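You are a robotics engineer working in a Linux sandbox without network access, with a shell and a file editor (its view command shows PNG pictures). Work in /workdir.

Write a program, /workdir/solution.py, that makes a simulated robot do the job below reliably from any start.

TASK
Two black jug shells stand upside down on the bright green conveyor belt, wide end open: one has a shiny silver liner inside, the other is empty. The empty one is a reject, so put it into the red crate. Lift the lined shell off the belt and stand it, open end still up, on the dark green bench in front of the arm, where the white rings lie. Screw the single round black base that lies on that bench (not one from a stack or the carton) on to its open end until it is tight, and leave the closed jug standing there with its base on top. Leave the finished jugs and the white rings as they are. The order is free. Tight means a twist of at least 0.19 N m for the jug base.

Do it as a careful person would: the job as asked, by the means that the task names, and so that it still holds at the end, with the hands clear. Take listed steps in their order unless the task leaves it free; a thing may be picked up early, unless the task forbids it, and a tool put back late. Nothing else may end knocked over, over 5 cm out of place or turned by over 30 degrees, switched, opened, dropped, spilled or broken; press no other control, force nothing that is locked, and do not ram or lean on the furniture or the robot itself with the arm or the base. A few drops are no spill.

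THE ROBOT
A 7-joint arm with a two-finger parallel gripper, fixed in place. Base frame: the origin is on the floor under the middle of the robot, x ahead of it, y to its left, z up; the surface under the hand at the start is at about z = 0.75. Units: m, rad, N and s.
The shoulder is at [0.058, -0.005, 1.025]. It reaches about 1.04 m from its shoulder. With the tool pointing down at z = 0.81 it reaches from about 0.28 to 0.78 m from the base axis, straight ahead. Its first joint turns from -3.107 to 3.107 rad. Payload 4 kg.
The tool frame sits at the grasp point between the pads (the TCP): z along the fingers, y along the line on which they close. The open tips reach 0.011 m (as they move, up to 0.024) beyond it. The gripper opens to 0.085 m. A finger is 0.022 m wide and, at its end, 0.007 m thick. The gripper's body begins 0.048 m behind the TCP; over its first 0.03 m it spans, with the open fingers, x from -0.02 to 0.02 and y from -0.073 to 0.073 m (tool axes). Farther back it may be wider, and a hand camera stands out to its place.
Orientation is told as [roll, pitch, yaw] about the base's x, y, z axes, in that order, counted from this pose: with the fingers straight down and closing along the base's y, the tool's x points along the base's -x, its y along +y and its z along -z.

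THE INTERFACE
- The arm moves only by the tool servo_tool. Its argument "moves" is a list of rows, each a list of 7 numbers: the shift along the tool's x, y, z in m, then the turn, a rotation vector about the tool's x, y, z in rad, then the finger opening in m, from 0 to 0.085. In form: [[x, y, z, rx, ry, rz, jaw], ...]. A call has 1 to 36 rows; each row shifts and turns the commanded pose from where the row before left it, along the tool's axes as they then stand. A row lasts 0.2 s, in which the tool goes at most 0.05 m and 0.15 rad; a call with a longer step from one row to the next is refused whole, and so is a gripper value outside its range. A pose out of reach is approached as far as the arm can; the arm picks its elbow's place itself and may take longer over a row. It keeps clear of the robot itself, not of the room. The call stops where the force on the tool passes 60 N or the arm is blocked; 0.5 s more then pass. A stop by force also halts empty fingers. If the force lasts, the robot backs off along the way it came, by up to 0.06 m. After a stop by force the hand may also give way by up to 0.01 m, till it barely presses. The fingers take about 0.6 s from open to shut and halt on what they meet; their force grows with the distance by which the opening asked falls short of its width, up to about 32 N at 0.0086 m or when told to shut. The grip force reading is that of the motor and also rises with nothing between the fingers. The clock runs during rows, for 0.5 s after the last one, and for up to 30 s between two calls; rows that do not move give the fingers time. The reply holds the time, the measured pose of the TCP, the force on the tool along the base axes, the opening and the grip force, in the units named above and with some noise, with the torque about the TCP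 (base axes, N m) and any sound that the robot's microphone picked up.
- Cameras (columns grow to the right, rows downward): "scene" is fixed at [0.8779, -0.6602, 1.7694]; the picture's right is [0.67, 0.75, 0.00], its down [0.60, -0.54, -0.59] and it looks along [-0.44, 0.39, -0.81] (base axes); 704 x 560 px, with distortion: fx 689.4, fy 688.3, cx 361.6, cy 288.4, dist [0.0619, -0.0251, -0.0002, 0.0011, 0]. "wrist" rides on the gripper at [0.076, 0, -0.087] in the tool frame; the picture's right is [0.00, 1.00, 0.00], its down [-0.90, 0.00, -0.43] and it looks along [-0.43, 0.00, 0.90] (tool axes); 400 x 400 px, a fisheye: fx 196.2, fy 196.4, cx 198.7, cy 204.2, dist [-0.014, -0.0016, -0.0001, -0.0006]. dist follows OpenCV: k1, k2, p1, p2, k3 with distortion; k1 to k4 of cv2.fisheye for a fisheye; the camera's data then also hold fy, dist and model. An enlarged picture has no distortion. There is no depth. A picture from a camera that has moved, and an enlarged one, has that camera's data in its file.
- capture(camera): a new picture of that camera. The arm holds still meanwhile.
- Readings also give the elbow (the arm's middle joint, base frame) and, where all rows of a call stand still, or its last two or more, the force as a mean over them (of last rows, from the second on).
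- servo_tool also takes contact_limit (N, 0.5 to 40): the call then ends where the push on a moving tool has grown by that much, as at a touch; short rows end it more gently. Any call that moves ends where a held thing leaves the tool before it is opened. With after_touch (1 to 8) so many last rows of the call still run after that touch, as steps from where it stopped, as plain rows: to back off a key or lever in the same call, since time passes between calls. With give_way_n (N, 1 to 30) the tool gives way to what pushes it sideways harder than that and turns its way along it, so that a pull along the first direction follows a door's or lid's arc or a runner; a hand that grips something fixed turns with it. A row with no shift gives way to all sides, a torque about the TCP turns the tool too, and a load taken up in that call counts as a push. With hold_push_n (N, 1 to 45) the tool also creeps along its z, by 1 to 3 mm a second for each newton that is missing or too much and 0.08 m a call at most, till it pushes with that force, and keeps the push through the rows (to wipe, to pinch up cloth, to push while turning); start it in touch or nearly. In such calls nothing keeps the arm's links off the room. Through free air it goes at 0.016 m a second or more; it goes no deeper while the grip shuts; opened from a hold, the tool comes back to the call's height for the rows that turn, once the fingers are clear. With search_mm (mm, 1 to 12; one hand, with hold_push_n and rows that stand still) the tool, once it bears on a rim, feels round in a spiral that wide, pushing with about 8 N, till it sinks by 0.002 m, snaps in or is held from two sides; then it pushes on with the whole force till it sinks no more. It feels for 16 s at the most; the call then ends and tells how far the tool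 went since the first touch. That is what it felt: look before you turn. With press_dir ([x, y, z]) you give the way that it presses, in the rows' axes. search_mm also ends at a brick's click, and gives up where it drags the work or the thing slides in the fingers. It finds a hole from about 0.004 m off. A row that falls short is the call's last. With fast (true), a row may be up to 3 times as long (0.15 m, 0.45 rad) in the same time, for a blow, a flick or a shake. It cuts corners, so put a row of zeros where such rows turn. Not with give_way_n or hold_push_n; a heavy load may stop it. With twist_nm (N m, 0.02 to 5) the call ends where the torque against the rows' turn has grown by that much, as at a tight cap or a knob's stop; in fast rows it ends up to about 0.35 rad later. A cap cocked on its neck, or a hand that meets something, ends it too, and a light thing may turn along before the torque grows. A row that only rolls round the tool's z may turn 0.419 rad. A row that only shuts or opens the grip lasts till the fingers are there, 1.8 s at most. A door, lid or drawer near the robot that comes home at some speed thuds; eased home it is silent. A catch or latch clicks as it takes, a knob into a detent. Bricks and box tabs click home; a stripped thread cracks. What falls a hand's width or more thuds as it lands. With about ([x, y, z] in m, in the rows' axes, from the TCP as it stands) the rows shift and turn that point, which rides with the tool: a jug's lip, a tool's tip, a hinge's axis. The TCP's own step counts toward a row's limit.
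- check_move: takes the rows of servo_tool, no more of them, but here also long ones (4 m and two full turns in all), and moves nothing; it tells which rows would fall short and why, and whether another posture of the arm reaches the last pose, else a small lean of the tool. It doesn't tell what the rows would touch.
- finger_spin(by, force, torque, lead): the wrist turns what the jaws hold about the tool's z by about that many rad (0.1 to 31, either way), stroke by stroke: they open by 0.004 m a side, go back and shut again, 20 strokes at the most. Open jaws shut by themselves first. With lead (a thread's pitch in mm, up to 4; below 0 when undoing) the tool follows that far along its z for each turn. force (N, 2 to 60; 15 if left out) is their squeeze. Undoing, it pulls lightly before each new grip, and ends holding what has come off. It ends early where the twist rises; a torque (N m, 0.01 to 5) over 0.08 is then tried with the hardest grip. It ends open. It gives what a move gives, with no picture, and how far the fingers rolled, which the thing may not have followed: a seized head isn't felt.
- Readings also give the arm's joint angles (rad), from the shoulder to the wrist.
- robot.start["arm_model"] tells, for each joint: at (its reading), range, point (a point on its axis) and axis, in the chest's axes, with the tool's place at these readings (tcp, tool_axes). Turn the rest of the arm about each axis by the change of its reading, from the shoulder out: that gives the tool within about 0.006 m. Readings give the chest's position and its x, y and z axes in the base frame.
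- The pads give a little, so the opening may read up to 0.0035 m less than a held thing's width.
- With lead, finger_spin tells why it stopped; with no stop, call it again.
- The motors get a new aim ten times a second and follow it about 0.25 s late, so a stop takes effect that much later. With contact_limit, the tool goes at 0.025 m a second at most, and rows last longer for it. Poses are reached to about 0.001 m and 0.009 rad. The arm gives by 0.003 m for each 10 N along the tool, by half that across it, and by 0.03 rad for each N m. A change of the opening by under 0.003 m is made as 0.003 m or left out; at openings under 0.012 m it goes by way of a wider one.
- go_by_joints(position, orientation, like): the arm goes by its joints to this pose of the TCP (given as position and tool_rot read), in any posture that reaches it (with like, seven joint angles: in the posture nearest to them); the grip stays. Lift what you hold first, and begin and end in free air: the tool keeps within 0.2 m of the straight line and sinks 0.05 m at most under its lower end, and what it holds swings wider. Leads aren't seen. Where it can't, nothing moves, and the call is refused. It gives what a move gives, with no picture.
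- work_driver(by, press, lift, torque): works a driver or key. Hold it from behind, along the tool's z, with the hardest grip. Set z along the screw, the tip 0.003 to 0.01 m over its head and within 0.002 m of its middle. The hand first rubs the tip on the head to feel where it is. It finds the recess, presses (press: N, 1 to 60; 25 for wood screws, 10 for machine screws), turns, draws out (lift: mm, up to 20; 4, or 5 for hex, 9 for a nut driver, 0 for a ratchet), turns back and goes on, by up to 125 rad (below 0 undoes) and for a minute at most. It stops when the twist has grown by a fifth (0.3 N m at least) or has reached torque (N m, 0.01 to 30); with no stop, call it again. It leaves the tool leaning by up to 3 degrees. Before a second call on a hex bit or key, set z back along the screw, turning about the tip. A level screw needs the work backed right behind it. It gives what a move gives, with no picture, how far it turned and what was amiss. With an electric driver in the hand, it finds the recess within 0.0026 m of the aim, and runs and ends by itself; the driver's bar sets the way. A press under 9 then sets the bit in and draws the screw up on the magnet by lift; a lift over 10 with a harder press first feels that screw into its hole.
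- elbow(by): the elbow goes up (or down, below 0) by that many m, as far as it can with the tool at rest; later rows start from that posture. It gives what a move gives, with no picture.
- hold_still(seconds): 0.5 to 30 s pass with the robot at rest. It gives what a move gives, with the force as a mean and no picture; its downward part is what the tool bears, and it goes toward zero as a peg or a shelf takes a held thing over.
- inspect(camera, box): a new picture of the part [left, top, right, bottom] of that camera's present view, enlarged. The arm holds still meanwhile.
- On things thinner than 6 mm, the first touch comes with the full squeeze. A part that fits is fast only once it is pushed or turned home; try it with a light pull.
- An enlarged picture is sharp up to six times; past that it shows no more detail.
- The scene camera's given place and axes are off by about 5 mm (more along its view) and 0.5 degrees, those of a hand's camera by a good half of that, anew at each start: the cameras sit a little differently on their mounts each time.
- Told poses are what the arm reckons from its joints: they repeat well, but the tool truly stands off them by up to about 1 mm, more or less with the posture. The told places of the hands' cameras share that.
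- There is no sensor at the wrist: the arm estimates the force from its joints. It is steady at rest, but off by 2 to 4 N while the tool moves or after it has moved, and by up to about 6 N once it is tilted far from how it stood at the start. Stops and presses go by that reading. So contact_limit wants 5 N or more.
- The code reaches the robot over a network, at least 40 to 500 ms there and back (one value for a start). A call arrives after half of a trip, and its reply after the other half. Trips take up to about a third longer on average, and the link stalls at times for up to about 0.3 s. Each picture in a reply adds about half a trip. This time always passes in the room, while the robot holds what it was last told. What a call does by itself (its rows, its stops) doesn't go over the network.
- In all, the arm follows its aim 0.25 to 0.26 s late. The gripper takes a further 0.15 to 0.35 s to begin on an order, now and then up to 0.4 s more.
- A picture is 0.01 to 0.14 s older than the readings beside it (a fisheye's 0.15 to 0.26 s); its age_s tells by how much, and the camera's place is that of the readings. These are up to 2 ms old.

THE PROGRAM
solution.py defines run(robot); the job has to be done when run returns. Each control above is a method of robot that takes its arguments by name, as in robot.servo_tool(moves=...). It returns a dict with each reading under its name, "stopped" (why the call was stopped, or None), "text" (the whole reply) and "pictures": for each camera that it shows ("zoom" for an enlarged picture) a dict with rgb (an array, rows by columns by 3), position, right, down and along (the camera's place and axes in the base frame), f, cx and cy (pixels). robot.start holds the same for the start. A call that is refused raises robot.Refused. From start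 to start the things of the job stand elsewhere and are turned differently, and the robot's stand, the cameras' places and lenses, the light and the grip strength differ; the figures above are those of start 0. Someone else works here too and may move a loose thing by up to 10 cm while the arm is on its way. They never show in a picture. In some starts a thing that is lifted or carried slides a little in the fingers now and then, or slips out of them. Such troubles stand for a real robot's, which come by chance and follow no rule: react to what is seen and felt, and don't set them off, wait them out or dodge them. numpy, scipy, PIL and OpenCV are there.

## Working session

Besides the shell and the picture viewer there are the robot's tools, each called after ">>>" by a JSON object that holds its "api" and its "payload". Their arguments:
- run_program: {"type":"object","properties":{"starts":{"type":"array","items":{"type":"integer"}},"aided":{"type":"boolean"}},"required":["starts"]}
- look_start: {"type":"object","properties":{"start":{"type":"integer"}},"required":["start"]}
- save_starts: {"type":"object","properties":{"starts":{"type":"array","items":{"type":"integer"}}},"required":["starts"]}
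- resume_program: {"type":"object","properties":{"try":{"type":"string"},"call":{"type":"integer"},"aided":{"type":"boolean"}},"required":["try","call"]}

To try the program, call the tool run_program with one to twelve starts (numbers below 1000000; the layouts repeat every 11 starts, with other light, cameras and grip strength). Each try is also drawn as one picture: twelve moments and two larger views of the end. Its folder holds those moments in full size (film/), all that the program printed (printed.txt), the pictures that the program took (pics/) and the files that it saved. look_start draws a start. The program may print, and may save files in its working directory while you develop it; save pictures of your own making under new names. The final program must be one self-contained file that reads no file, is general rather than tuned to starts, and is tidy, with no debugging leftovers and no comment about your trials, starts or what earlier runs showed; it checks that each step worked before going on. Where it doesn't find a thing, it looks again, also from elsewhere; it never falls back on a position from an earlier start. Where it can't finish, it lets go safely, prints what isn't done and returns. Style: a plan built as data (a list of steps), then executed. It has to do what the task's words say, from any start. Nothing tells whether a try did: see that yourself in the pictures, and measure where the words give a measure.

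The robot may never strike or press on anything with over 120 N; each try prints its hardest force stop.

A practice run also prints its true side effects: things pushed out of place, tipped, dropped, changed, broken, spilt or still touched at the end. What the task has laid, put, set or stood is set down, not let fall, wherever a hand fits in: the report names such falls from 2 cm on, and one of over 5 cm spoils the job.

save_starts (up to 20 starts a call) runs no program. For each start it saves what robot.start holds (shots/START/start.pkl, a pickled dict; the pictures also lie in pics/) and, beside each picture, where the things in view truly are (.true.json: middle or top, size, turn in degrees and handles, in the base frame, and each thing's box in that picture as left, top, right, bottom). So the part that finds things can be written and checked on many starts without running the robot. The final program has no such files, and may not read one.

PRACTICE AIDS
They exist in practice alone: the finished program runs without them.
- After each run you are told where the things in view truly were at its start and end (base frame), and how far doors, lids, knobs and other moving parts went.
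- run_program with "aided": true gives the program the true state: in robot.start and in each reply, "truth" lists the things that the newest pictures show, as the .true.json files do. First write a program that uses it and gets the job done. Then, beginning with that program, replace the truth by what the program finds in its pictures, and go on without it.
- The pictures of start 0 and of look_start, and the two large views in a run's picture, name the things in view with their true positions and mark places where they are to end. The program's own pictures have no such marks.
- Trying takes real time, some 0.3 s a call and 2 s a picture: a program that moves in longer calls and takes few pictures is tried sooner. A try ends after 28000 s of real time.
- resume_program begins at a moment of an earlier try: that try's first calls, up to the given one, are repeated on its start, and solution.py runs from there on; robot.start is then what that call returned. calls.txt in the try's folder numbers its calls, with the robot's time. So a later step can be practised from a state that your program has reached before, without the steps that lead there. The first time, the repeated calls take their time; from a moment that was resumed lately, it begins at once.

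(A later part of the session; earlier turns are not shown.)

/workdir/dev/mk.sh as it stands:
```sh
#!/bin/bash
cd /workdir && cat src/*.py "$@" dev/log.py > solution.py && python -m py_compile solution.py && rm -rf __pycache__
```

```bash
cd /workdir && cat src/40_job.py
```

```text
# ---------------------------------------------------------------- looking

ROOM_PLAN = ((-0.25, -0.85), (1.0, 0.75))
SURVEY_Z = 1.19
PINCH_JAW = 0.024
LEVEL_JAW = 0.048
WIDE_JAW = 0.085
WRIST_RANGE = 2.6
SEATED_FLANGE = 0.0044
OVER_SEAT = 0.011
PINCH_DEPTH = 0.026
SCREW_GRIP = 0.023
CARRY_LIFT = 0.025
SURE_TWIST = 0.25
LINED, EMPTY, BASE = "lined shell", "empty shell", "base"

Hold = namedtuple("Hold", "name offset attitude")
Pose = namedtuple("Pose", "place axes")


class Job:
    """The robot, and what it has found out so far."""

    def __init__(self, robot):
        self.robot = robot
        self.arm = Arm(robot)
        self.camera_shift = np.zeros(3)
        self.places = {}
        self.first_places = {}
        self.crate = None
        self.bench = None
        self.ledge = None
        self.hold = None
        self.loose_height = None

    def look(self):
        """A picture from the wrist, once the arm has settled."""
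        self.arm.reading = self.robot.hold_still(seconds=0.5)
        axes = self.arm.axes
        picture = self.robot.capture(camera="wrist")["pictures"]["wrist"]
        return View(picture, (axes, self.arm.opening), axes @ self.camera_shift)

    def look_at_scene(self):
        return View(self.robot.capture(camera="scene")["pictures"]["scene"])

    def look_round(self, headings, reach=0.36):
        """Pictures from high up, in these directions from the arm's own axis."""
        arm, views = self.arm, []
        if abs(headings[0] - arm.heading(arm.place)) > abs(headings[-1] - arm.heading(arm.place)):
            headings = headings[::-1]
        for heading in headings:
            place = arm.out(heading, reach, SURVEY_Z)
            arm.swing(place, arm.axes_for(place, -np.pi / 2))
            views.append(self.look())
        return views

    def look_towards(self, place, aside=0.2):
        return self.look_round([self.arm.heading(place) + aside])[0]


def sight_base(view, guess):
    """The middle of the level base's flange near a guess, or None."""
    for place, _ in find_bases([view], grid_round(guess, 0.2, 0.002), guess[2], 0.3):
        centre, share = fit_circle(view, place, guess[2], BASE_RADIUS, rising_edge)
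        DBG("base", place, _, centre, share)
        if share > 0.3:
            return centre
    return None


def sight_rim(view, guess):
    """The middle of the rim of a standing shell near a guess, or None."""
    for place, _ in find_rims([view], grid_round(guess, 0.16, 0.002), guess[2], 0.3):
        centre, share = fit_circle(view, place, guess[2], RIM_RADIUS, light_line)
        DBG("rim", place, _, centre, share)
        if share > 0.25 and norm(place - guess[:2]) < 0.085:
            return centre
    return None


def shell_name(views, rim):
    shine = liner_shine(views, rim)
    DBG("shine", rim, shine)
    return None if shine is None else LINED if shine > 0.3 else EMPTY


def is_on_bench(job, place):
    if job.bench is None:
        return norm(place - job.first_places[BASE][:2]) < 0.15
    places, room = job.bench
    return ndimage.binary_fill_holes(room > 0)[norm(places - place) < 0.03].any()


def search(job, name):
    """Look from high up for a thing that is not where it was."""
    last = job.places[name]
    places, views = grid_round(last, 0.33, 0.003), []
    for aside in (0.25, 0.65, -0.15):
        views.append(job.look_towards(last, aside))
        if name == BASE:
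            found = [place for place, _ in find_bases(views, places, last[2], 0.45) if is_on_bench(job, place)]
        else:
            found = [place for place, _ in find_rims(views, places, last[2], 0.45)
                     if shell_name(views, at(place, last[2])) == name]
        DBG("search", name, found)
        if found:
            return at(found[0], last[2])
    raise Unseen(f"the {name} is not to be seen")


def home_in(job, name, go_near, sight):
    """Go near a thing and look, until it is where it was expected; gives its middle."""
    for _ in range(4):
        guess = job.places[name]
        go_near(guess)
        centre = sight(job.look(), guess)
        job.places[name] = search(job, name) if centre is None else at(centre, guess[2])
        if centre is not None and norm(job.places[name] - guess) < 0.015:
            return centre
    raise Unseen(f"the {name} cannot be pinned down")


def look_down_on(job, name, roll, sight):
    """The middle of a thing, seen with the open hand close over it."""
    arm = job.arm
    arm.jaw = WIDE_JAW
    return home_in(job, name, lambda place: arm.swing(place + 0.045 * UP, arm.axes_for(place, roll)), sight)


# ---------------------------------------------------------------- holding things

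def take_hold(job, name, centre, upright, widths):
    """Shut the fingers on a thing whose top is at centre, and which stands upright when the tool has those axes."""
    arm = job.arm
    arm.set_jaw(0.0)
    if not widths[0] < arm.opening < widths[1]:
        raise Trouble(f"the fingers have not got hold of the {name}")
    job.hold = Hold(name, (centre - arm.place) @ arm.axes, arm.attitude(centre, upright))
    arm.trail = [(arm.place, arm.axes)]


def held_centre(job):
    return job.arm.place + job.arm.axes @ job.hold.offset


def hold_pose(job, centre):
    """The tool's pose that puts the middle of the held thing's top at centre."""
    axes = job.arm.axes_for(centre, *job.hold.attitude)
    return centre - axes @ job.hold.offset, axes


def check_hold(job):
    if job.arm.is_shut:
        raise Trouble(f"the {job.hold.name} has slipped out of the fingers")


def let_go(job):
    """Take what the hand still holds back the way it came, or note where it was lost; then lift the hand."""
    arm, hold = job.arm, job.hold
    DBG(job.look() and job.look_at_scene() and "pictures")
    if hold and not arm.is_shut:
        first, way_back = arm.trail[0], arm.trail[:0:-1]
        if not (way_back and arm.follow(way_back, 0.02)):
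            arm.feel(*first)
    if hold:
        job.places[hold.name], job.hold = at(held_centre(job), job.first_places[hold.name][2]), None
    arm.set_jaw(min(WIDE_JAW, max(PINCH_JAW, arm.opening + 0.004)))
    arm.ease_off()
    arm.rise(CLEAR_Z, 0.02)


# ---------------------------------------------------------------- handling the shells

PINCHES = np.radians([[25, 0], [60, 12], [65, 24], [70, 36], [75, 48]])


def pinch_pose(arm, rim):
    """Where to pinch a standing shell's wall: near the arm if that is in reach, else from the side, leaning."""
    for around, lean in PINCHES:
        axes = arm.axes_for(rim, around - np.pi / 2) @ turned([0.0, lean, 0.0])
        wall = rim + RIM_RADIUS * axes[:, 1]
        if arm.stretch(wall + 0.05 * UP, axes) < FULL_STRETCH:
            return wall, axes
    raise Trouble("the shell is out of reach")


def lift_shell(job, name):
    """Pinch a standing shell by its wall and lift it just clear."""
    arm = job.arm
    arm.jaw = PINCH_JAW

    def go_near(rim):
        wall, axes = pinch_pose(arm, rim)
        arm.swing(wall + 0.05 * UP, axes)

    rim = home_in(job, name, go_near, sight_rim)
    rim[2] = np.clip(rim[2] - 0.001, BENCH_Z + SHELL_HEIGHT, BELT_Z + SHELL_HEIGHT + 0.01)
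    axes = arm.axes
    wall = rim + RIM_RADIUS * axes[:, 1]
    depth = 0.002 if name == LINED else max(0.03 - 0.043 * axes[2, 0], 0.002)
    arm.move(wall + 0.035 * UP)
    arm.feel(wall - depth * UP, step=0.005, limit=9.0)
    if arm.place[2] > wall[2] + 0.008:
        raise Trouble("the fingers met the shell's rim")
    take_hold(job, name, rim, axes, (0.0015, 0.014))
    arm.rise(arm.place[2] + CARRY_LIFT, 0.005)
    guess = held_centre(job)
    centre, share = fit_circle(job.look(), guess, guess[2], RIM_RADIUS, light_line)
    DBG("in hand", centre - guess, share, arm.opening)
    if share > 0.3 and centre[2] < guess[2] - 0.01:
        raise Trouble(f"the {name} has slid down in the fingers")


def set_shell_down(job, top):
    """Lower the held shell until it stands with its top there, and let go of it."""
    arm = job.arm
    place, axes = hold_pose(job, top)
    if arm.place[2] < place[2] + 0.04 or not arm.feel(place + 0.02 * UP, axes, step=0.005):
        arm.feel(place - 0.003 * UP, axes)
    DBG("set down", arm.place - place)
    check_hold(job)
    if arm.place[2] > place[2] + 0.05:
        raise Trouble("the shell met something on its way down")
    job.places[job.hold.name], job.hold = top, None
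    arm.set_jaw(PINCH_JAW)
    arm.rise(CLEAR_Z, 0.02)


def free_spot(job, other, near, within):
    """The freest place on the bench near a point, with room for the hand left beside another thing."""
    places, room = job.bench
    room = 0.9 * np.minimum(room, norm(places - other[:2]) - 0.115) + 0.1 * room
    room *= (norm(places - near[:2]) < within) & (np.abs(job.arm.reach(places) - 0.45) < 0.1)
    DBG("room", room.max(), places[np.unravel_index(room.argmax(), room.shape)])
    if room.max() < 0.06:
        raise Trouble("there is no room on the bench")
    return places[np.unravel_index(room.argmax(), room.shape)]


def shell_is_in_crate(job):
    centre, turn = job.crate
    floor = centre + grid(0.04 - CRATE_HALF, CRATE_HALF - 0.04, 0.004) @ turned(-turn * UP)[:2, :2]
    rgb, seen = job.look_towards(centre).colours(at(floor, BENCH_Z))
    DBG("crate floor", np.mean(is_black(rgb) & seen), seen.mean())
    return np.mean(is_black(rgb) & seen) > 0.1


# ---------------------------------------------------------------- handling the base

def measure_base(job, guess, roll, span):
    """The middle and the axes of the base, from two looks; None if it is not within span of the guess."""
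    arm, views = job.arm, []
    arm.jaw = WIDE_JAW
    for turn in np.clip(roll, -2, 2) + np.array([0.6, -0.6]) * (1 if arm.roll > roll else -1):
        arm.swing(guess + 0.065 * UP, arm.axes_for(guess, turn))
        views.append(job.look())
    centre, axes, clearness = fit_base(views, guess, span)
    DBG("measured", centre, np.degrees(np.arccos(axes[2, 2])), clearness)
    if clearness < 0.4:
        return None
    job.places[BASE] = centre
    return Pose(centre, turned(bearing(axes[:, 0]) * UP) if norm(axes[:2, 2]) < 0.05 else axes)


def flange_height(job, pose):
    """How high the base sits over the lined shell's rim; infinite unless it sits level on it."""
    if pose is None or pose.axes[2, 2] < np.cos(0.06) or norm(pose.place - job.places[LINED]) > 0.015:
        return np.inf
    job.places[LINED] = at(pose.place, BENCH_Z + SHELL_HEIGHT)
    return pose.place[2] - job.places[LINED][2]


def look_on_shell(job):
    return measure_base(job, job.places[LINED] + 0.008 * UP, job.arm.roll, 0.06)


def find_base_on_bench(job):
    """Find the base again, and set the shell up anew if it has fallen or stands too close to the base."""
    rim = sight_rim(job.look(), job.places[LINED])
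    job.places[BASE] = at(job.places[BASE], BENCH_Z + FLANGE_HEIGHT)
    job.places[BASE] = search(job, BASE)
    if rim is None or norm(rim[:2] - job.places[BASE][:2]) < 0.125:
        stand_shell_on_bench(job, 0)


def take_screw(job, pose, roll, width):
    """Take the base by the screw in its middle. This hold is shallow, and good for short low moves only."""
    arm, normal = job.arm, pose.axes[:, 2]
    axes = max((pose.axes @ pointing_down((k + 0.5) * np.pi / 3) for k in range(6)),
               key=lambda option: option[:, 0] @ arm.axes_for(pose.place, roll)[:, 0])
    arm.jaw = width + 0.004
    for aside in (0.0, 0.0012, -0.0012, 0.0024, -0.0024):
        grip = pose.place + aside * axes[:, 1] + SCREW_GRIP * normal
        arm.move(grip + 0.009 * normal, axes, within=0.0008)
        arm.feel(grip - 0.001 * normal, axes, step=0.001)
        DBG("recess", aside, arm.place - grip)
        if (arm.place - grip) @ normal < 0.002:
            break
        arm.move(grip + 0.009 * normal, axes)
    else:
        raise Trouble("the fingers do not get down beside the base's screw")
    take_hold(job, BASE, pose.place, pointing_down(bearing(axes[:, 0])), (width - 0.004, width + 0.003))
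    job.hold = job.hold._replace(offset=job.hold.offset * [1, 0, 1])


def release_base(job, gap):
    check_hold(job)
    job.places[BASE], job.hold = held_centre(job), None
    job.arm.set_jaw(job.arm.opening + gap)
    job.arm.ease_off()


def slide_base_to_ledge(job):
    """Slide the base till it juts out over the bench's edge; gives whether it lies upside down."""
    arm, guess = job.arm, job.places[BASE]
    roll = np.clip(wrap(bearing(guess - job.places[LINED]) - arm.heading(guess)), -1.8, 1.8)
    pose = measure_base(job, guess, roll, 0.03)
    upturned = pose is None
    if upturned:
        flange = sight_base(job.look(), guess)
        if flange is None or norm(flange - guess) > 0.03 or flange[2] > BENCH_Z + FLANGE_HEIGHT - 0.004:
            raise Unseen("the base is not where it was")
        pose = Pose(at(flange, BENCH_Z + FLANGE_HEIGHT), np.eye(3))
    take_screw(job, pose, roll, PAD_WIDTH if upturned else HEXAGON_WIDTH)
    arm.move(at(job.ledge.place - arm.axes @ job.hold.offset, arm.place[2] + 0.001), step=0.01)
    release_base(job, 0.004)
    return upturned


def pinch_base(job, upturned):
    """Pinch the jutting base deeply with a level hand, and lift it the right way up."""
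    arm, centre, inward = job.arm, job.places[BASE], job.ledge.axes[:, 2]
    grip = at(centre, BENCH_Z + BASE_HEIGHT / 2) + (PINCH_DEPTH - BASE_RADIUS - tip_length(BASE_HEIGHT)) * inward
    before, high = grip - 0.045 * inward, BENCH_Z + 0.15
    arm.jaw = LEVEL_JAW
    arm.travel([(at(arm.place, CLEAR_Z), arm.axes), (at(before, 0.96), job.ledge.axes)])
    quarter = np.sign(arm.reading["joint angles"][6]) * np.pi / 2
    turns = [job.ledge.axes @ turned(k * quarter * UP) for k in range(3 if upturned else 1)]
    arm.travel([(at(before, high), axes) for axes in turns])
    seen = sight_base(job.look(), centre)
    if seen is None or norm(seen[:2] - centre[:2]) > 0.02:
        raise Unseen("the base is not where it was")
    arm.move(before, turns[-1], step=0.025)
    arm.feel(grip, turns[-1], step=0.004)
    DBG("pinch", arm.place - grip, seen - centre)
    take_hold(job, BASE, centre, turns[0], (BASE_HEIGHT - 0.004, BASE_HEIGHT + 0.004))
    arm.travel([(at(grip, high), axes) for axes in turns[::-1]], 0.025)


def lay_base_on_shell(job):
    """Bring the base from the bench, and lay it on the shell's rim as far in as the lower finger allows."""
    arm = job.arm
    upturned = slide_base_to_ledge(job)
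    look_down_on(job, LINED, wrap(bearing(job.ledge.axes[:, 0]) - arm.heading(job.places[LINED])), sight_rim)
    upright, rim = arm.axes, job.places[LINED]
    pinch_base(job, upturned)
    axes = hold_pose(job, rim)[1]
    place = rim + BASE_HEIGHT / 2 * UP - (BASE_RADIUS + tip_length(BASE_HEIGHT) + 0.004) * axes[:, 2]
    arm.travel([(place + at(0.14 * unit(bearing(job.places[BASE] - rim)), 0.025), axes)], 0.025)
    arm.move(place + 0.018 * UP, axes, step=0.02)
    view = job.look()
    if min(outline_contrast(view, rim - SHELL_HEIGHT * UP, PROFILE[4:-1]),
           outline_contrast(view, at(held_centre(job), arm.place[2] - BASE_HEIGHT / 2), BASE_PROFILE)) < -9:
        raise Unseen("the base is not over the shell")
    arm.feel(place - 0.002 * UP, axes)
    DBG("laid", arm.place - place, held_centre(job))
    release_base(job, LEVEL_JAW - BASE_HEIGHT)
    arm.travel([(at(arm.place, CLEAR_Z), axes), (at(rim, CLEAR_Z), upright)])


def lower_into_shell(job):
    """Lower the held base on to the shell, feeling round for the opening; gives whether it went in."""
    arm = job.arm
    seat, axes = hold_pose(job, job.places[LINED] + SEATED_FLANGE * UP)
    for aside in 0.002 * np.array([[0, 0], [1, 0], [-1, 0], [0, 1], [0, -1], [0, 0]]):
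        arm.move(seat + at(aside, OVER_SEAT), axes, step=0.01, within=0.001)
        arm.feel(seat + at(aside, -0.006), axes)
        DBG("seated", arm.place - seat)
        check_hold(job)
        if abs(arm.place[2] - seat[2]) < 0.003:
            return True
    return False


def centre_base(job, pose):
    """Shift a base that lies on the shell's rim into the opening; look for the rim anew if it does not go in."""
    arm = job.arm
    height = job.places[LINED][2] + SEATED_FLANGE + OVER_SEAT

    def uncover(rim):
        arm.move(*hold_pose(job, at(rim - 0.04 * arm.axes[:, 0], height)), step=0.01)

    take_screw(job, pose, np.clip(arm.roll, -2, 2), HEXAGON_WIDTH)
    arm.travel([hold_pose(job, at(pose.place, height))], 0.005)
    if not lower_into_shell(job):
        arm.rise(arm.place[2] + OVER_SEAT / 2)
        home_in(job, LINED, uncover, sight_rim)
        lower_into_shell(job)
    release_base(job, 0.004)


def hover_over_base(job, roll):
    """Bring the spread fingertips just over the seated base."""
    flange = look_down_on(job, BASE, roll, sight_base)
    job.places[LINED] = at(flange, BENCH_Z + SHELL_HEIGHT)
    job.arm.move(flange + 0.024 * UP, within=0.001)
    return flange


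def twist_after(arm, angle, **options):
    arm.spin(angle, 0.1, **options)
    return arm.reading["wrist_torque"][2]


def twist_base(job, push):
    """Turn the base on under a push until the whole jug turns along; gives the twist that it then bears."""
    arm, twists = job.arm, []
    flange = hover_over_base(job, WRIST_RANGE)
    idle = np.mean([twist_after(arm, 0.05) for _ in range(8)])
    arm.feel(flange + 0.01 * UP)
    arm.servo([np.zeros(6)] * 5, hold_push_n=push)
    for _ in range(30):
        twists.append(twist_after(arm, 0.1 if sum(twists[-2:]) > 0.3 else 0.29, hold_push_n=push, twist_nm=0.7) - idle)
        if arm.roll < -WRIST_RANGE or len(twists) >= 13 and np.mean(twists[-10:]) > SURE_TWIST:
            break
    arm.ease_off()
    DBG("twists", push, idle, np.round(twists, 2), np.mean(twists[-10:]))
    return np.mean(twists[-10:])


# ---------------------------------------------------------------- the steps

def take_posture(job, attempt):
    """Elbow up and the wrist in the middle of its range, close to the arm's own axis."""
    arm = job.arm
    heading = float(arm.heading(arm.place))
    place = arm.out(heading, 0.32 + 0.03 * attempt, SURVEY_Z)
    arm.travel([(place, arm.axes)])
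    arm.reading = job.robot.go_by_joints(position=place.tolist(), orientation=[0.0, 0.0, wrap(heading + np.pi / 2)],
                                         like=[heading, 0.05, 0.0, 1.35, 0.0, 1.75, -np.pi / 2])
    if arm.reading["stopped"]:
        raise Blocked(arm.reading["stopped"])


def survey(job, attempt):
    views = job.look_round(np.arange(-1.4, 0.8, 0.7) + 0.23 * attempt, 0.36 + 0.02 * attempt) + [job.look_at_scene()]
    places = grid(*ROOM_PLAN, 0.003)
    for place, _ in find_rims(views, places, BELT_Z + SHELL_HEIGHT, 0.45)[:2]:
        rim = at(place, BELT_Z + SHELL_HEIGHT)
        DBG("survey rim", rim, _)
        job.places[shell_name(views, rim)] = rim
    for place, _ in find_bases(views, places, BENCH_Z + FLANGE_HEIGHT, 0.5)[:1]:
        DBG("survey base", place, _)
        job.places[BASE] = at(place, BENCH_Z + FLANGE_HEIGHT)
    job.crate = find_crate(views, grid(*ROOM_PLAN, 0.005)) or job.crate
    job.first_places = dict(job.places)
    if not {LINED, EMPTY, BASE} <= set(job.places) or job.crate is None:
        raise Unseen("not everything is to be seen")


def calibrate_camera(job, attempt):
    """Find how the wrist camera truly sits, from three looks at the base with the hand turned."""
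    arm = job.arm
    job.camera_shift = np.zeros(3)
    terms, centres = [], []
    for roll in np.array([0.0, 1.25, 2.5]) - 0.1 * attempt:
        centres.append(look_down_on(job, BASE, roll, sight_base) - (BENCH_Z + FLANGE_HEIGHT) * UP)
        terms.append(np.hstack([np.eye(3)[:, :2], -arm.axes]))
    terms, centres = np.vstack(terms), np.hstack(centres)
    fit = np.linalg.lstsq(terms, centres, rcond=None)[0]
    DBG("calibration", fit, terms @ fit - centres)
    if np.abs(terms @ fit - centres).max() > 0.001 or norm(fit[2:]) > 0.02:
        raise Trouble("the looks at the base do not agree")
    job.places[BASE] = job.first_places[BASE] = at(fit, BENCH_Z + FLANGE_HEIGHT)
    job.camera_shift = fit[2:]


def map_bench(job, attempt):
    base = job.places[BASE]
    view = job.look_towards((base + job.places[LINED]) / 2, 0.2 * attempt)
    places = grid_round(base, 0.45, 0.003)
    job.bench = places, bench_room(view, places, base)
    nearest, inward = bench_edge(*job.bench, job.arm.hub)
    along = np.cross(at(inward, 0.0), UP)
    along *= np.sign((base[:2] - nearest) @ along[:2])
    place = at(nearest + (BASE_RADIUS - PINCH_DEPTH - EDGE_STRIP - 0.004) * inward, base[2]) + 0.33 * along
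    job.ledge = Pose(place, np.column_stack([along, np.cross(at(inward, 0.0), along), at(inward, 0.0)]))
    free_spot(job, base, base, 0.3)


def stand_shell_on_bench(job, attempt):
    """Carry the lined shell low to the bench, with its handle turned out of the base's way."""
    arm, base = job.arm, job.places[BASE]
    rim = at(free_spot(job, base, base, 0.3), BENCH_Z + SHELL_HEIGHT)
    views = [job.look_towards(job.places[LINED]), job.look_at_scene()]
    lift_shell(job, LINED)
    from_base = handle_direction(views, job.places[LINED]) - bearing(base - rim)
    options = [arm.attitude(rim, turned(wrap(side - from_base) * UP) @ arm.axes) for side in (-np.pi / 2, np.pi / 2)]
    if norm(job.hold.attitude[1:]) < 0.1:
        attitude = min(options, key=lambda option: abs(option[0] - arm.roll) + 9 * (abs(option[0]) > WRIST_RANGE))
        job.hold = job.hold._replace(attitude=attitude)
    arm.move(*hold_pose(job, at(rim, BELT_Z + SHELL_HEIGHT + CARRY_LIFT)), step=0.02)
    set_shell_down(job, rim)
    home_in(job, LINED, lambda rim: arm.move(at(rim - CAMERA_OUT * arm.axes[:, 0], CLEAR_Z)), sight_rim)


def seat_base(job, attempt):
    pose = look_on_shell(job) if attempt else None
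    if pose is None:
        if attempt:
            find_base_on_bench(job)
        move_base_to_edge(job)
        lay_base_on_shell(job)
        pose = look_on_shell(job)
    if pose and flange_height(job, pose) > SEATED_FLANGE + 0.002:
        centre_base(job, pose)
        pose = look_on_shell(job)
    job.loose_height = flange_height(job, pose)
    DBG("loose", job.loose_height)
    if job.loose_height > SEATED_FLANGE + 0.002:
        raise Trouble("the base does not sit level in the shell")


def run_base_down(job, attempt):
    """Spin the base down its thread under a light push; after two misses, turn it back first."""
    arm = job.arm
    for way in (-1, 1) if attempt == 2 else (1,):
        arm.feel(hover_over_base(job, way * WRIST_RANGE) + 0.01 * UP)
        arm.spin(2 * way * WRIST_RANGE, 0.2, hold_push_n=12)
        arm.ease_off()
    check_jug(job, attempt)


def tighten_base(job, attempt):
    if twist_base(job, min(33 + 6 * attempt, 45)) < SURE_TWIST:
        raise Trouble("the base does not bear enough twist")
    check_jug(job, attempt)


def check_jug(job, attempt):
    height = flange_height(job, look_on_shell(job))
    DBG("sink", job.loose_height - height)
    if height > job.loose_height - 0.0015:
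        raise Trouble("the base is not seen drawn down on the standing shell")


def crate_shell(job, attempt):
    """Carry the empty shell low along the belt to open space, then up and round into the crate."""
    arm = job.arm
    if attempt and shell_is_in_crate(job):
        return
    lift_shell(job, EMPTY)
    start, top = job.first_places[LINED], BENCH_Z + CRATE_HEIGHT + SHELL_HEIGHT + 0.06
    heading, reach = arm.heading(start) + 0.05, arm.reach(start) - 0.06
    arm.move(*hold_pose(job, arm.out(heading, reach, start[2] + CARRY_LIFT)), step=0.02)
    way = [arm.out(heading, reach - 0.02, top), arm.out(heading + 0.2, FREE_REACH, top),
           arm.out(arm.heading(job.crate[0]), FREE_REACH, top), at(job.crate[0], top)]
    arm.travel([hold_pose(job, place) for place in way], 0.048)
    job.crate = find_crate([job.look()], grid_round(job.crate[0], 0.4, 0.005)) or job.crate
    arm.move(*hold_pose(job, at(job.crate[0], top)))
    set_shell_down(job, at(job.crate[0], BELT_Z + SHELL_HEIGHT))
    if not shell_is_in_crate(job):
        raise Trouble("the shell is not to be seen in the crate")


def stand_clear(job, attempt):
    job.look_towards(job.places[LINED], 0.5)


# ---------------------------------------------------------------- the plan

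Step = namedtuple("Step", "aim action tries needs")

PLAN = [
    Step("take the working posture", take_posture, 3, []),
    Step("find the shells, the base and the crate", survey, 3, [take_posture]),
    Step("calibrate the wrist camera on the base", calibrate_camera, 4, [survey]),
    Step("find room on the bench", map_bench, 3, [calibrate_camera]),
    Step("stand the lined shell on the bench", stand_shell_on_bench, 6, [map_bench]),
    Step("set the base on the lined shell", seat_base, 10, [stand_shell_on_bench]),
    Step("run the base down its thread", run_base_down, 4, [seat_base]),
    Step("screw the base tight", tighten_base, 3, [run_base_down]),
    Step("put the empty shell into the crate", crate_shell, 3, [stand_shell_on_bench]),
    Step("see that the closed jug still stands", check_jug, 2, [tighten_base]),
    Step("take the hand clear", stand_clear, 2, [survey]),
]


def execute(job, step):
    knocks = 0
    for attempt in range(step.tries):
        try:
            step.action(job, attempt)
            return True
        except (Trouble, job.robot.Refused) as trouble:
            print(f"Trying to {step.aim}: {trouble}"[:110])
            knocks += isinstance(trouble, Blocked)
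        try:
            let_go(job)
        except (Trouble, job.robot.Refused) as trouble:
            print(f"Trying to let go: {trouble}"[:110])
        if knocks > 1:
            break
    return False


def run(robot):
    job, done = Job(robot), []
    for step in PLAN:
        if all(need in done for need in step.needs) and execute(job, step):
            done.append(step.action)
        else:
            print(f"Not done: {step.aim}")
```

```bash
cd /workdir && cat src/10_view.py src/20_find.py src/25_fit.py; cat dev/log.py dev/res.py dev/x.py dev/off.py dev/lt.sh dev/sm.py; grep -n move_base_to_edge src/*
```

```text
# ---------------------------------------------------------------- pictures

class View:
    """A picture with its camera, read at points of the room."""

    def __init__(self, picture, hand=None, shift=0.0):
        self.camera = picture
        self.rgb = np.asarray(picture["rgb"], np.float32)
        self.eye = np.asarray(picture["position"], float) + shift
        self.axes = np.array([picture["right"], picture["down"], picture["along"]], float).T
        self.hand = hand

    def pixels(self, points):
        """Where the points show in the picture, and whether the lens takes them in."""
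        camera = self.camera
        x, y, z = np.moveaxis((points - self.eye) @ self.axes, -1, 0)
        out = np.hypot(x, y) + 1e-9
        angle, k = np.arctan2(out, z), camera.get("dist")
        if camera.get("model") == "fisheye":
            scale = angle * np.polyval([*k[3::-1], 1], angle ** 2) / out
            x, y = x * scale, y * scale
        else:
            scale = np.tan(np.minimum(angle, 1.1)) / out
            x, y = x * scale, y * scale
            if k is not None:
                r2 = np.minimum(x * x + y * y, 1.0)
                bend = 1 + k[0] * r2 + k[1] * r2 ** 2 + k[4] * r2 ** 3
                x, y = (x * bend + 2 * k[2] * x * y + k[3] * (r2 + 2 * x * x),
                        y * bend + 2 * k[3] * x * y + k[2] * (r2 + 2 * y * y))
        u = camera["f"] * x + camera["cx"]
        v = (camera.get("fy") or camera["f"]) * y + camera["cy"]
        return u, v, angle < 1.08

    def behind_hand(self, points):
        """Whether the gripper stands between the wrist camera and the points."""
        if self.hand is None:
            return np.zeros(points.shape[:-1], bool)
        axes, opening = self.hand
        x, y, z = np.moveaxis((points - self.eye) @ axes, -1, 0)
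        way = (CAMERA_OUT - 0.012) / np.maximum(-x, 1e-6)
        side, back = np.abs(y * way) - opening / 2, CAMERA_BACK + tip_length(opening) + 0.009 - z * way
        return (back > 0.05) | (back > 0) & (side > -0.005 - 0.55 * back) & (side < 0.012 + 0.9 * back)

    def colours(self, points):
        """The colours at a 2-D array of points, and which of them are in sight."""
        u, v, taken = self.pixels(points)
        rows, columns = self.rgb.shape[:2]
        seen = taken & (u > 1) & (v > 1) & (u < columns - 2) & (v < rows - 2) & ~self.behind_hand(points)
        rgb = cv2.remap(self.rgb, u.astype(np.float32), v.astype(np.float32), cv2.INTER_CUBIC,
                        borderMode=cv2.BORDER_REPLICATE)
        return np.clip(rgb, 0, 255), seen

    def grain(self, points):
        """The size of a pixel on a level surface at the points."""
        ray = points - self.eye
        return norm(ray) ** 2 / np.maximum(-ray[..., 2], 1e-3) / self.camera["f"]


def grid(low, high, cell):
    """Points of the floor plan, x along the first axis."""
    return np.stack(np.meshgrid(*(np.arange(a, b + cell / 2, cell) for a, b in zip(low, high)), indexing="ij"), -1)


def grid_round(centre, half, cell):
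    half = np.ceil(half / cell) * cell
    return grid(np.asarray(centre)[:2] - half, np.asarray(centre)[:2] + half, cell)


def is_green(rgb, least=0.08):
    r, g, b = np.moveaxis(rgb, -1, 0)
    return (g - 0.7 * r - 0.3 * b > least * (g + 20)) & (g > b)


def is_red(rgb):
    r, g, b = np.moveaxis(rgb, -1, 0)
    return (r > 1.35 * g + 18) & (g - b < 0.25 * (r - g))


def is_black(rgb, limit=110):
    return (rgb.max(-1) < limit) & (np.ptp(rgb, axis=-1) < 8 + 0.2 * rgb.max(-1))


def shade(rgb):
    return np.log(rgb.mean(-1) + 12)


def slide(image, kernel):
    """The mean of the image under the kernel, at each place."""
    kernel = (kernel / np.abs(kernel).sum()).astype(np.float32)
    return cv2.filter2D(image.astype(np.float32), -1, kernel, borderType=cv2.BORDER_CONSTANT)


def edge_field(rgb, seen, blur, soft):
    """Edges as complex numbers: twice their direction, and a strength that levels off at 1."""
    field, power = 0, 0
    for layer in np.moveaxis(np.log(rgb + 12), -1, 0):
        slope = (ndimage.gaussian_filter(layer, blur, order=(1, 0))
                 + 1j * ndimage.gaussian_filter(layer, blur, order=(0, 1)))
        field, power = field + slope ** 2 / 3, power + np.abs(slope) ** 2 / 3
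    return seen * field / (power + soft ** 2)


def circle_support(rgb, seen, radius, cell):
    """For each place as a centre: how much of the circle runs along edges, and how much is in sight."""
    offsets = grid_round((0, 0), radius + 3 * cell, cell)
    band = np.exp(-0.5 * ((norm(offsets) - radius) / (0.8 * cell)) ** 2)
    field, twice = edge_field(rgb, seen, 0.8, 0.025), 2 * bearing(offsets)
    support = slide(field.real, band * np.cos(twice)) + slide(field.imag, band * np.sin(twice))
    return support * 2 / np.pi, slide(seen, band)


def ring_share(mask, seen, inner, outer, cell):
    distance = norm(grid_round((0, 0), outer, cell))
    ring = 1.0 * ((distance >= inner) & (distance <= outer))
    return slide(mask & seen, ring) / (slide(seen, ring) + 1e-3)


def peaks(score, places, least, apart):
    """The best places, each with its score, best first."""
    found, score = [], score.copy()
    while score.max() > least:
        best = np.unravel_index(score.argmax(), score.shape)
        found.append((places[best], float(score[best])))
        score[norm(places - places[best]) < apart] = -np.inf
    return found


# ---------------------------------------------------------------- finding things

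def find_circles(views, places, z, radius, likeness, least):
    """Level circles at height z on which the views agree, best first."""
    cell = places[1, 0, 0] - places[0, 0, 0]
    total, weights = 0, 0
    for view in views:
        rgb, seen = view.colours(at(places, z))
        support, in_sight = circle_support(rgb, seen, radius, cell)
        score = support / np.maximum(in_sight, 0.7) * likeness(rgb, seen, cell)
        slack = 0.006 if view.hand else 0.02
        if len(views) > 1:
            score = 0.9 * ndimage.maximum_filter(score, 2 * round(slack / cell) + 1) + 0.1 * score
        weight = np.clip(2 * in_sight - 1, 0, 1) ** 2 / np.maximum(view.grain(at(places, z)) / 0.003, 1) ** 3
        total, weights = total + weight * score, weights + weight
    return peaks(total / (weights + 0.02), places, least, 1.5 * radius)


def find_rims(views, places, z, least=0.4):
    def likeness(rgb, seen, cell):
        return ring_share(is_black(rgb), seen, 0.042, 0.056, cell)
    return find_circles(views, places, z, RIM_RADIUS, likeness, least)


def find_bases(views, places, z, least=0.4):
    def likeness(rgb, seen, cell):
        around = ring_share(is_green(rgb), seen, BASE_RADIUS + 0.008, BASE_RADIUS + 0.02, cell)
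        return ring_share(is_black(rgb, 150), seen, 0, BASE_RADIUS - 0.006, cell) * np.minimum(around / 0.6, 1)
    return find_circles(views, places, z, BASE_RADIUS, likeness, least)


def rising_edge(rgb):
    return ndimage.gaussian_filter(shade(rgb), (2.5, 1), order=(1, 0), mode=("nearest", "wrap")) / 0.006


def light_line(rgb):
    grey = np.log(rgb.min(-1) + 12)
    return -ndimage.gaussian_filter(grey, (5, 1), order=(2, 0), mode=("nearest", "wrap"), truncate=5) / 0.001


def fit_circle(view, centre, z, radius, feature):
    """A level circle of known radius near a guess: its centre in space, and the share of it that was seen."""
    angles = np.linspace(0, 2 * np.pi, 180, endpoint=False)
    rays, basis = np.arange(len(angles)), np.column_stack([unit(angles), np.ones(len(angles))])
    offsets = np.arange(-0.016, 0.016, 0.0002)
    circle = np.array([*centre[:2], radius])
    for span in (0.005, 0.001):
        points = circle[:2] + (circle[2] + offsets)[:, None, None] * unit(angles)
        rgb, seen = view.colours(at(points, z))
        response = feature(rgb) * ndimage.minimum_filter(seen, (15, 1))
        ticks = np.arange(-span, span + 1e-6, 0.0005)
        shifts = np.stack(np.meshgrid(ticks, ticks, ticks), -1).reshape(-1, 3)
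        index = np.round((shifts @ basis.T - offsets[0]) / 0.0002).astype(int)
        shift = shifts[np.log1p(np.maximum(response, 0))[index, rays].sum(1).argmax()]
        near = np.maximum(response, 0) * (np.abs(offsets[:, None] - basis @ shift) < 0.0012)
        found = near.max(0) > 1
        if found.sum() < 20:
            return at(centre, z), 0.0
        reach = (offsets @ near[:, found] ** 4) / (near[:, found] ** 4).sum(0)
        fit = optimize.least_squares(lambda s: (basis[found] @ s - reach) / 0.0003, shift, loss="cauchy")
        circle += fit.x
    middle = view.eye + (at(circle, z) - view.eye) * radius / circle[2]
    return middle, float(np.sum(np.abs(fit.fun) < 2) / len(angles))


def liner_shine(views, centre):
    """How much of the place where a liner's top would be is bright, seen from the side."""
    places = grid_round(centre, 0.015, 0.002)
    shares = []
    for view in views:
        rgb, seen = view.colours(at(places, centre[2] - 0.015))
        ray = centre - view.eye
        if seen.mean() > 0.8 and 0.35 < norm(ray[:2]) / -ray[2] < 2:
            shares.append(np.mean(rgb.min(-1)[seen] > 100))
    return float(np.mean(shares)) if shares else None


def handle_direction(views, rim):
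    """Which way the handle points from the axis of a standing shell."""
    angles = np.linspace(-np.pi, np.pi, 180, endpoint=False)
    foot = rim[2] - SHELL_HEIGHT
    points = at(rim[:2] + HANDLE[:, :1, None] * unit(angles), foot + HANDLE[:, 1:])
    score = np.zeros(len(angles))
    for view in views:
        rgb, seen = view.colours(points)
        ray = points - view.eye
        for radius, height in PROFILE:
            crossing = view.eye + ray * ((foot + height - view.eye[2]) / ray[..., 2:])
            seen &= norm(crossing[..., :2] - rim[:2]) > radius + 0.006
        light = np.log(rgb[..., 1] + 12)
        beside = np.minimum(np.roll(light, 8, 1), np.roll(light, -8, 1))
        score += (seen * (np.clip(beside - light, 0, 0.6) - 0.2)).sum(0)
    return angles[ndimage.gaussian_filter1d(score, 1.5, mode="wrap").argmax()]


def outline_contrast(view, foot, profile):
    """How clearly the flanks of a dark round thing with this profile show where expected; the fainter one counts."""
    ray = foot[:2] - view.eye[:2]
    contrasts = []
    for side in (-1, 1):
        outward = unit(bearing(ray) + side * np.arccos(-profile[:, 0] / norm(ray)))
        radii = profile[:, :1] + np.array([-0.012, 0.012])[:, None, None]
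        rgb, seen = view.colours(at(foot[:2] + radii * outward, foot[2] + profile[:, 1]))
        if seen.all():
            contrasts.append(np.median(np.diff(shade(rgb), axis=0)))
    DBG("outline", np.array(contrasts))
    return min(contrasts, default=0.0)


def find_crate(views, places):
    """The middle of the crate and the direction of its length, or None."""
    cell = places[1, 0, 0] - places[0, 0, 0]
    votes, counts = 0, 0
    for view in views:
        rgb, seen = view.colours(at(places, BENCH_Z + CRATE_HEIGHT))
        weight = (1.0 if view.hand else 0.3) * (seen & (np.ptp(rgb, axis=-1) > 6 + 0.15 * rgb.max(-1)))
        votes, counts = votes + weight * (2.0 * is_red(rgb) - 1), counts + weight
    red = votes / (counts + 0.05)
    offsets = grid_round((0, 0), norm(CRATE_HALF) + 0.04, cell)
    best = (0.3, None)
    for turn in np.radians(np.arange(0, 180, 3)):
        outside = (np.abs(offsets @ unit(turn + np.array([0, np.pi / 2])).T) - CRATE_HALF).max(-1)
        score = slide(red, -np.tanh(outside / cell) * np.exp(-(outside / 0.025) ** 2) + 0.1 * (outside < 0))
        if score.max() > best[0]:
            best = (score.max(), (places[np.unravel_index(score.argmax(), score.shape)], turn))
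    DBG("crate", best)
    return best[1]


def bench_room(view, places, base):
    """For each place on the bench that the base lies on, the distance to the nearest other thing or edge."""
    rgb, seen = view.colours(at(places, BENCH_Z))
    rgb, from_base = cv2.GaussianBlur(rgb, (0, 0), 1), norm(places - base[:2])
    bare = seen & is_green(rgb, 0.045) & (ndimage.white_tophat(rgb[..., 0], 11) < 55)
    patches, _ = ndimage.label(ndimage.binary_opening(bare | (from_base < BASE_RADIUS + 0.015), iterations=2))
    rest, _ = ndimage.label(patches != patches.flat[from_base.argmin()])
    cell = places[1, 0, 0] - places[0, 0, 0]
    specks = np.bincount(rest.ravel()) * cell ** 2 < 0.025 ** 2
    return ndimage.distance_transform_edt((rest == 0) | specks[rest]) * cell


def bench_edge(places, room, hub):
    """The bench's edge on the arm's side: its point nearest to the arm, and the direction on to the bench."""
    border = places[(room > 0) & ~ndimage.binary_erosion(room > 0)] - hub
    angles, distances = np.radians(np.arange(-90, 90, 0.25)), np.arange(0.05, 0.35, 0.001)
    votes = np.array([np.histogram(border @ unit(angle), distances)[0] for angle in angles], float)
    best = np.unravel_index(ndimage.gaussian_filter1d(votes, 2).argmax(), votes.shape)
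    return hub + distances[best[1]] * unit(angles[best[0]]), unit(angles[best[0]])


# ---------------------------------------------------------------- fitting things that may lie aslant

def sideways(axis):
    """Two unit vectors across an axis: a level one, and one that points up."""
    level = np.cross(axis + [1e-6, 0.0, 0.0], UP)
    level /= norm(level)[..., None]
    return level, np.cross(level, axis)


def spokes(first, second, angles):
    """Unit vectors at angles from first towards second, and their tangents."""
    cos, sin, first, second = np.cos(angles)[..., None], np.sin(angles)[..., None], first[:, None], second[:, None]
    return cos * first + sin * second, cos * second - sin * first


class Edges:
    """The blurred edges of a view, read along curves near a point of the room."""

    def __init__(self, view, near, blur):
        self.view = view
        scale = view.camera["f"] / norm(near - view.eye)
        sharp = max(0.0005 * scale, 0.8)
        field = edge_field(view.rgb, True, sharp, 0.015 / sharp)
        field = np.dstack([field.real, field.imag]).astype(np.float32)
        self.field = cv2.GaussianBlur(field, (0, 0), blur * scale) * np.hypot(1, 0.6 * blur * scale / sharp)

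    def along(self, points, tangents):
        u, v, taken = self.view.pixels(points)
        next_u, next_v, _ = self.view.pixels(points + 0.001 * tangents)
        field = cv2.remap(self.field, u.astype(np.float32), v.astype(np.float32), cv2.INTER_LINEAR)
        match = -(field * unit(2 * np.arctan2(next_u - u, next_v - v))).sum(-1)
        return match * (taken & ~self.view.behind_hand(points))


def best_values(score, guess, spans):
    """The values within spans of a guess that score best, and their score."""
    fit = optimize.differential_evolution(lambda values: -score(values.T), np.c_[guess - spans, guess + spans],
                                          strategy="randtobest1bin", recombination=0.9, popsize=30, maxiter=70,
                                          tol=0.001, seed=0, polish=False, vectorized=True, updating="deferred")
    return fit.x, -fit.fun


def base_axes(values):
    """The axes of a base from its two tilts and its turn: x across the hexagon's flats, z out of its top."""
    return turned(at(values[..., 3:5], 0.0)) @ turned(values[..., 5:] * UP)


def base_curves(values):
    """Points and tangents of the flange, the recess and the hexagon, for rows of place, tilts and turn."""
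    centre, (x, y, z) = values[:, None, :3], np.moveaxis(base_axes(values), -1, 0)
    out, around = spokes(x, y, np.linspace(0, 2 * np.pi, 48, endpoint=False))
    flat, side = spokes(x, y, np.repeat(np.arange(6), 5) * np.pi / 3)
    hexagon = HEXAGON_WIDTH * (flat / 2 + np.tile(np.linspace(-0.22, 0.22, 5), 6)[:, None] * side)
    return [(centre + BASE_RADIUS * out - 0.001 * z[:, None], around), (centre + RECESS_RADIUS * out, around),
            (centre + hexagon + 0.001 * z[:, None], side)]


def fit_base(views, guess, span):
    """The middle of a base within span of a guess, its axes, and how clearly its hexagon shows."""
    values = np.array([*guess, 0.0, 0.0, 0.0])
    stages = [(0.003, 2, [span, span, 0.025, 0.55, 0.55, 0.01]),
              (0.0008, 2, [0.006, 0.006, 0.008, 0.15, 0.15, 0.01]),
              (0.0005, 3, [0.002, 0.002, 0.003, 0.04, 0.04, 0.6])]
    for blur, count, spans in stages:
        edges = [Edges(view, guess, blur) for view in views]

        def supports(rows):
            return np.mean([[e.along(*curve).mean(-1) for e in edges] for curve in base_curves(rows)[:count]], 1)

        values, _ = best_values(lambda rows: supports(rows).mean(0), values, np.array(spans))
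    return values[:3], base_axes(values), float(supports(values[None]).min())


_run = run
class _Log:
    def __init__(s, robot):
        s._r = robot; s.Refused = robot.Refused; s.start = robot.start; s.f = open('log.txt', 'w'); s.n = 0
    def __getattr__(s, name):
        fn = getattr(s._r, name)
        def call(**k):
            import inspect as I
            st = [f.function for f in I.stack(0)[1:] if f.function not in ('run', 'call', '<module>', 'servo', 'follow', '<listcomp>','_run_code','_run_module_as_main','travel','execute','attempt')]
            st = st[:st.index('main')] if 'main' in st else st
            try: r = fn(**k)
            except Exception as e:
                s.f.write(f'REFUSED {name} {e}\n'); s.f.flush(); raise
            s.n += 1
            o = {a: (len(b) if a == 'moves' else b) for a, b in k.items() if a not in ('like', 'orientation', 'position')}
            t = f"{s.n} {'<'.join(st[:3])} {name if name != 'servo_tool' else ''}{list(o.values())}"
            if 'position' in r and name not in ('capture', 'inspect'):
                t += f" t{r['time_s']} {r['position']} {r['tool_rot']} F{r['ft_force']} Tz {r['wrist_torque'][2]} o {r['opening']} {r['finger_force']} q{[round(q, 1) for q in r['joint angles']]}"
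                T = [x for x in r.get('truth', []) if x['name'] in ("jug shell", 'jug base', 'empty jug shell') and not (x['name'] == 'jug base' and x['tilt'] == 180 and abs(x['centre'][2] - 0.761) < 0.0015)]
                if T: t += ' || ' + ' '.join(f"{x['name'][:5]}{x['centre']}{x['yaw']:.0f}/{x['tilt']}" for x in T)
            known = ('time_s', 'position', 'tool_rot', 'ft_force', 'wrist_torque', 'opening', 'finger_force', 'joint', 'elbow', 'chest', 'mean force')
            if name not in ('capture', 'inspect'):
                t += ''.join(' !! ' + l[:150] for l in r['text'].splitlines() if not l.startswith(known))
            s.f.write(t.replace(', ', ',') + '\n'); s.f.flush()
            return r
        return call
def run(robot):
    import builtins
    L = _Log(robot)
    def p(*a):
        builtins.print(*a); L.f.write('# ' + ' '.join(map(str, a)) + '\n'); L.f.flush()
    def d(*a):
        L.f.write('## ' + ' '.join(str(np.round(x, 4).tolist()) if isinstance(x, (np.ndarray, float)) else str(x) for x in a) + '\n'); L.f.flush()
    globals()['print'] = p; globals()['DBG'] = d
    _run(L)

def resumed(robot, jaw, shift):
    r = robot.hold_still(seconds=0.5); r['arm_model'] = {'point': [[0.06, 0.0, 0]]}; robot.start = r
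    job = Job(robot); job.arm.jaw = jaw; job.camera_shift = np.array(shift)
    return job, job.arm
def setup(job, base0, lined0, lined, base):
    job.first_places = {BASE: at(base0, 0.761), LINED: at(lined0, 0.943), EMPTY: at(lined0, 0.943)}
    job.places = {BASE: at(base, 0.761), LINED: at(lined, 0.94)}
def step_of(action, tries=None):
    s = [s for s in PLAN if s.action is action][0]
    return s._replace(tries=tries or s.tries)

PLAN = PLAN[:5] + [PLAN[5]._replace(tries=3)]
import sys,glob,time
sys.path.insert(0,'/workdir/dev')
from util import load,gam
from truth import layout,start
for f in sorted(glob.glob('/workdir/src/*.py')): exec(compile(open(f).read(),f,'exec'))
def DBG(*a): pass
CAM=np.array([[0,1,0],[-0.9025,0,-0.4306],[-0.4306,0,0.9025]]).T
def V(f,opening=0.085):
    c=load(f); wrist=c['position'][2]<1.42
    v=View(c)
    if wrist: v.hand=(v.axes@CAM.T,opening)
    return v
def pics(run,kind='*'): return [f for f in sorted(glob.glob(f'/workdir/runs/{run}/pics/*_{kind}.png')) if '/000_' not in f]
def show(ims,n,out='/workdir/dev/t.png'):
    ims=[np.clip(i if i.ndim==3 else np.dstack([i]*3),0,255).astype(np.uint8) for i in ims]
    H=max(i.shape[0] for i in ims);W=max(i.shape[1] for i in ims)
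    ims=[np.pad(i,((0,H-i.shape[0]),(0,W-i.shape[1]),(0,0))) for i in ims]
    while len(ims)%n: ims.append(ims[0]*0)
    cv2.imwrite(out,np.vstack([np.hstack(ims[k:k+n]) for k in range(0,len(ims),n)])[:,:,::-1])
np.set_printoptions(precision=4,suppress=True,linewidth=200)
import re,os
def shots(d):
    """[(call, who, file, opening)] for each picture of a run"""
    if not d.startswith('/'): d='/workdir/runs/'+d
    L=open(d+'/log.txt').read().splitlines(); F=[f for f in sorted(glob.glob(d+'/pics/*.png')) if '/000_' not in f]
    out=[];o=0.085
    for l in L:
        m=re.search(r' o ([-0-9.]+) ',l)
        if m and re.match(r'\d+ ',l): o=float(m.group(1))
        if re.match(r'\d+ \S+ (capture|inspect)',l): out.append([int(l.split()[0]),l.split()[1],None,o])
    F=F[len(F)-len(out):]
    for a,f in zip(out,F): a[2]=f
    return out
#!/bin/bash
python /workdir/dev/lg.py "$@" | grep -v "capture\|hold_still\|inspect\|^# \|## pictures" | sed 's/ y[-0-9.]* F/ F/; s/Tz [-0-9.]* //; s/<<lambda>//; s/ !! stops so far[^!]*/ /'
import sys,glob,re
for d in sorted(glob.glob(f'/workdir/runs/{sys.argv[1]}_start*'),key=lambda s:int(s.split('start')[1])):
    L=open(d+'/log.txt').read().splitlines(); out=[]; n=0
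    for l in L:
        m=re.match(r'(\d+) ',l)
        if m: n=m.group(1)
        if re.match(r'## ('+sys.argv[2]+')',l) or l.startswith('# '):
            l=re.sub(r"-?\d+\.\d{5,}",lambda m:m.group(0)[:6],l); l=re.sub(r'Trying to (\w+ \w+ \w+)[^:]*:',r'\1:',l)
            out.append(f"@{n}"+l.lstrip('#').replace(', ',',')[:110])
    print(d.split('/')[-1],' '.join(out))
src/40_job.py:514:        move_base_to_edge(job)
```

```bash
cd /workdir && sed -i '/^        move_base_to_edge(job)$/d' src/40_job.py && dev/mk.sh && python -m pyflakes solution.py 2>&1 | grep -v DBG | head; python -c "import ast;ast.parse(open('solution.py').read())"
```

```text
python3.13: No module named pyflakes
```

>>> {"api": "run_program", "payload": {"starts": [114,125,126,127]}}

```text
start 114: the program ran to its end; ended at 439 s after 234 calls; force stops 0; side effects: none; picture: runs/035_start114/film.png
truly, at the start (base frame, m): empty jug shell middle [0.725, 0.136, 0.848], turned -90.0 degrees; reject crate middle [0.392, 0.277, 0.82], turned 84.0 degrees; jug shell middle [0.72, -0.065, 0.848], turned 60.0 degrees; near bench top [0.408, -0.2, 0.75], turned -90.0 degrees
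truly, at the end (base frame, m): empty jug shell middle [0.391, 0.207, 0.849], turned -57.0 degrees; reject crate middle [0.392, 0.277, 0.82], turned 84.0 degrees; jug shell middle [0.467, -0.197, 0.845], turned -80.0 degrees; near bench top [0.408, -0.2, 0.75], turned -90.0 degrees; jug base middle [0.47, -0.213, 0.938], turned -100.0 degrees; pressure screw middle [0.47, -0.213, 0.938], turned to 0.4 degrees (shut 0.0, open 900.0); silicone seal ring middle [0.503, -0.018, 0.752], turned -50.0 degrees
truly, parts that move: pressure screw turns from 0 (shut) to 900 (open) degrees: 0 at the start, 0 to 0.4 on the way, 0.4 at the end
Trying to set the base on the lined shell: the base is not where it was
Trying to put the empty shell into the crate: stopped in row 4: the held thing left the tool

start 125: the program ran to its end; ended at 380 s after 212 calls; force stops 0; side effects: none; picture: runs/035_start125/film.png
truly, at the start (base frame, m): empty jug shell middle [0.725, 0.136, 0.848], turned -90.0 degrees; reject crate middle [0.392, 0.277, 0.82], turned 83.0 degrees; jug shell middle [0.72, -0.065, 0.848], turned 60.0 degrees; near bench top [0.408, -0.2, 0.75], turned -90.0 degrees
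truly, at the end (base frame, m): empty jug shell middle [0.383, 0.295, 0.849], turned -60.0 degrees; reject crate middle [0.392, 0.277, 0.82], turned 83.0 degrees; jug shell middle [0.458, -0.195, 0.845], turned -88.0 degrees; jug base middle [0.458, -0.211, 0.938], turned -113.0 degrees; pressure screw middle [0.458, -0.211, 0.938], turned to 0.0 degrees (shut 0.0, open 900.0); silicone seal ring middle [0.503, -0.018, 0.752], turned -50.0 degrees
truly, parts that move: pressure screw turns from 0 (shut) to 900 (open) degrees: 0 at the start, 0 to 0 on the way, 0 at the end
Trying to set the base on the lined shell: the base is not where it was

start 126: the program ran to its end; ended at 347 s after 176 calls; force stops 0; side effects: none; picture: runs/035_start126/film.png
truly, at the start (base frame, m): empty jug shell middle [0.678, -0.335, 0.848], turned -39.0 degrees; reject crate middle [0.586, 0.031, 0.82], turned 47.0 degrees; jug shell middle [0.534, -0.484, 0.848], turned 15.0 degrees; near bench top [0.218, -0.359, 0.75], turned -135.0 degrees; silicone seal ring middle [0.414, -0.297, 0.752], turned -95.0 degrees; jug shell's liner middle [0.549, -0.48, 0.855], turned -145.0 degrees; silicone seal ring middle [0.313, -0.126, 0.752], turned -115.0 degrees; silicone seal ring middle [0.23, -0.252, 0.752], turned -135.0 degrees
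truly, at the end (base frame, m): empty jug shell middle [0.575, 0.03, 0.849], turned -8.0 degrees; reject crate middle [0.586, 0.031, 0.82], turned 47.0 degrees; jug shell middle [0.258, -0.391, 0.845], turned -128.0 degrees; near bench top [0.218, -0.359, 0.75], turned -135.0 degrees; jug base middle [0.248, -0.404, 0.938], turned -151.0 degrees; pressure screw middle [0.248, -0.404, 0.938], turned to 0.1 degrees (shut 0.0, open 900.0); silicone seal ring middle [0.313, -0.126, 0.752], turned -115.0 degrees; silicone seal ring middle [0.414, -0.297, 0.752], turned -95.0 degrees
truly, parts that move: pressure screw turns from 0 (shut) to 900 (open) degrees: 0 at the start, 0 to 0.1 on the way, 0.1 at the end

start 127: the program ran to its end; ended at 296 s after 176 calls; force stops 0; side effects: none; picture: runs/035_start127/film.png
truly, at the start (base frame, m): empty jug shell middle [0.68, -0.346, 0.848], turned -135.0 degrees; reject crate middle [0.565, -0.008, 0.82], turned 60.0 degrees; jug shell middle [0.534, -0.485, 0.848], turned 15.0 degrees; near bench top [0.218, -0.359, 0.75], turned -135.0 degrees
truly, at the end (base frame, m): empty jug shell middle [0.578, 0.012, 0.849], turned -105.0 degrees; reject crate middle [0.565, -0.008, 0.82], turned 60.0 degrees; jug shell middle [0.261, -0.389, 0.845], turned -126.0 degrees; jug base middle [0.251, -0.402, 0.938], turned -151.0 degrees; pressure screw middle [0.251, -0.402, 0.938], turned to 0.0 degrees (shut 0.0, open 900.0); silicone seal ring middle [0.313, -0.126, 0.752], turned -115.0 degrees
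truly, parts that move: pressure screw turns from 0 (shut) to 900 (open) degrees: 0 at the start, 0 to 0 on the way, 0 at the end; pressure screw turns from 0 (shut) to 900 (open) degrees: 0 at the start, 0 to 0 on the way, 0 at the end; pressure screw turns from 0 (shut) to 900 (open) degrees: 0 at the start, 0 to 0 on the way, 0 at the end
```

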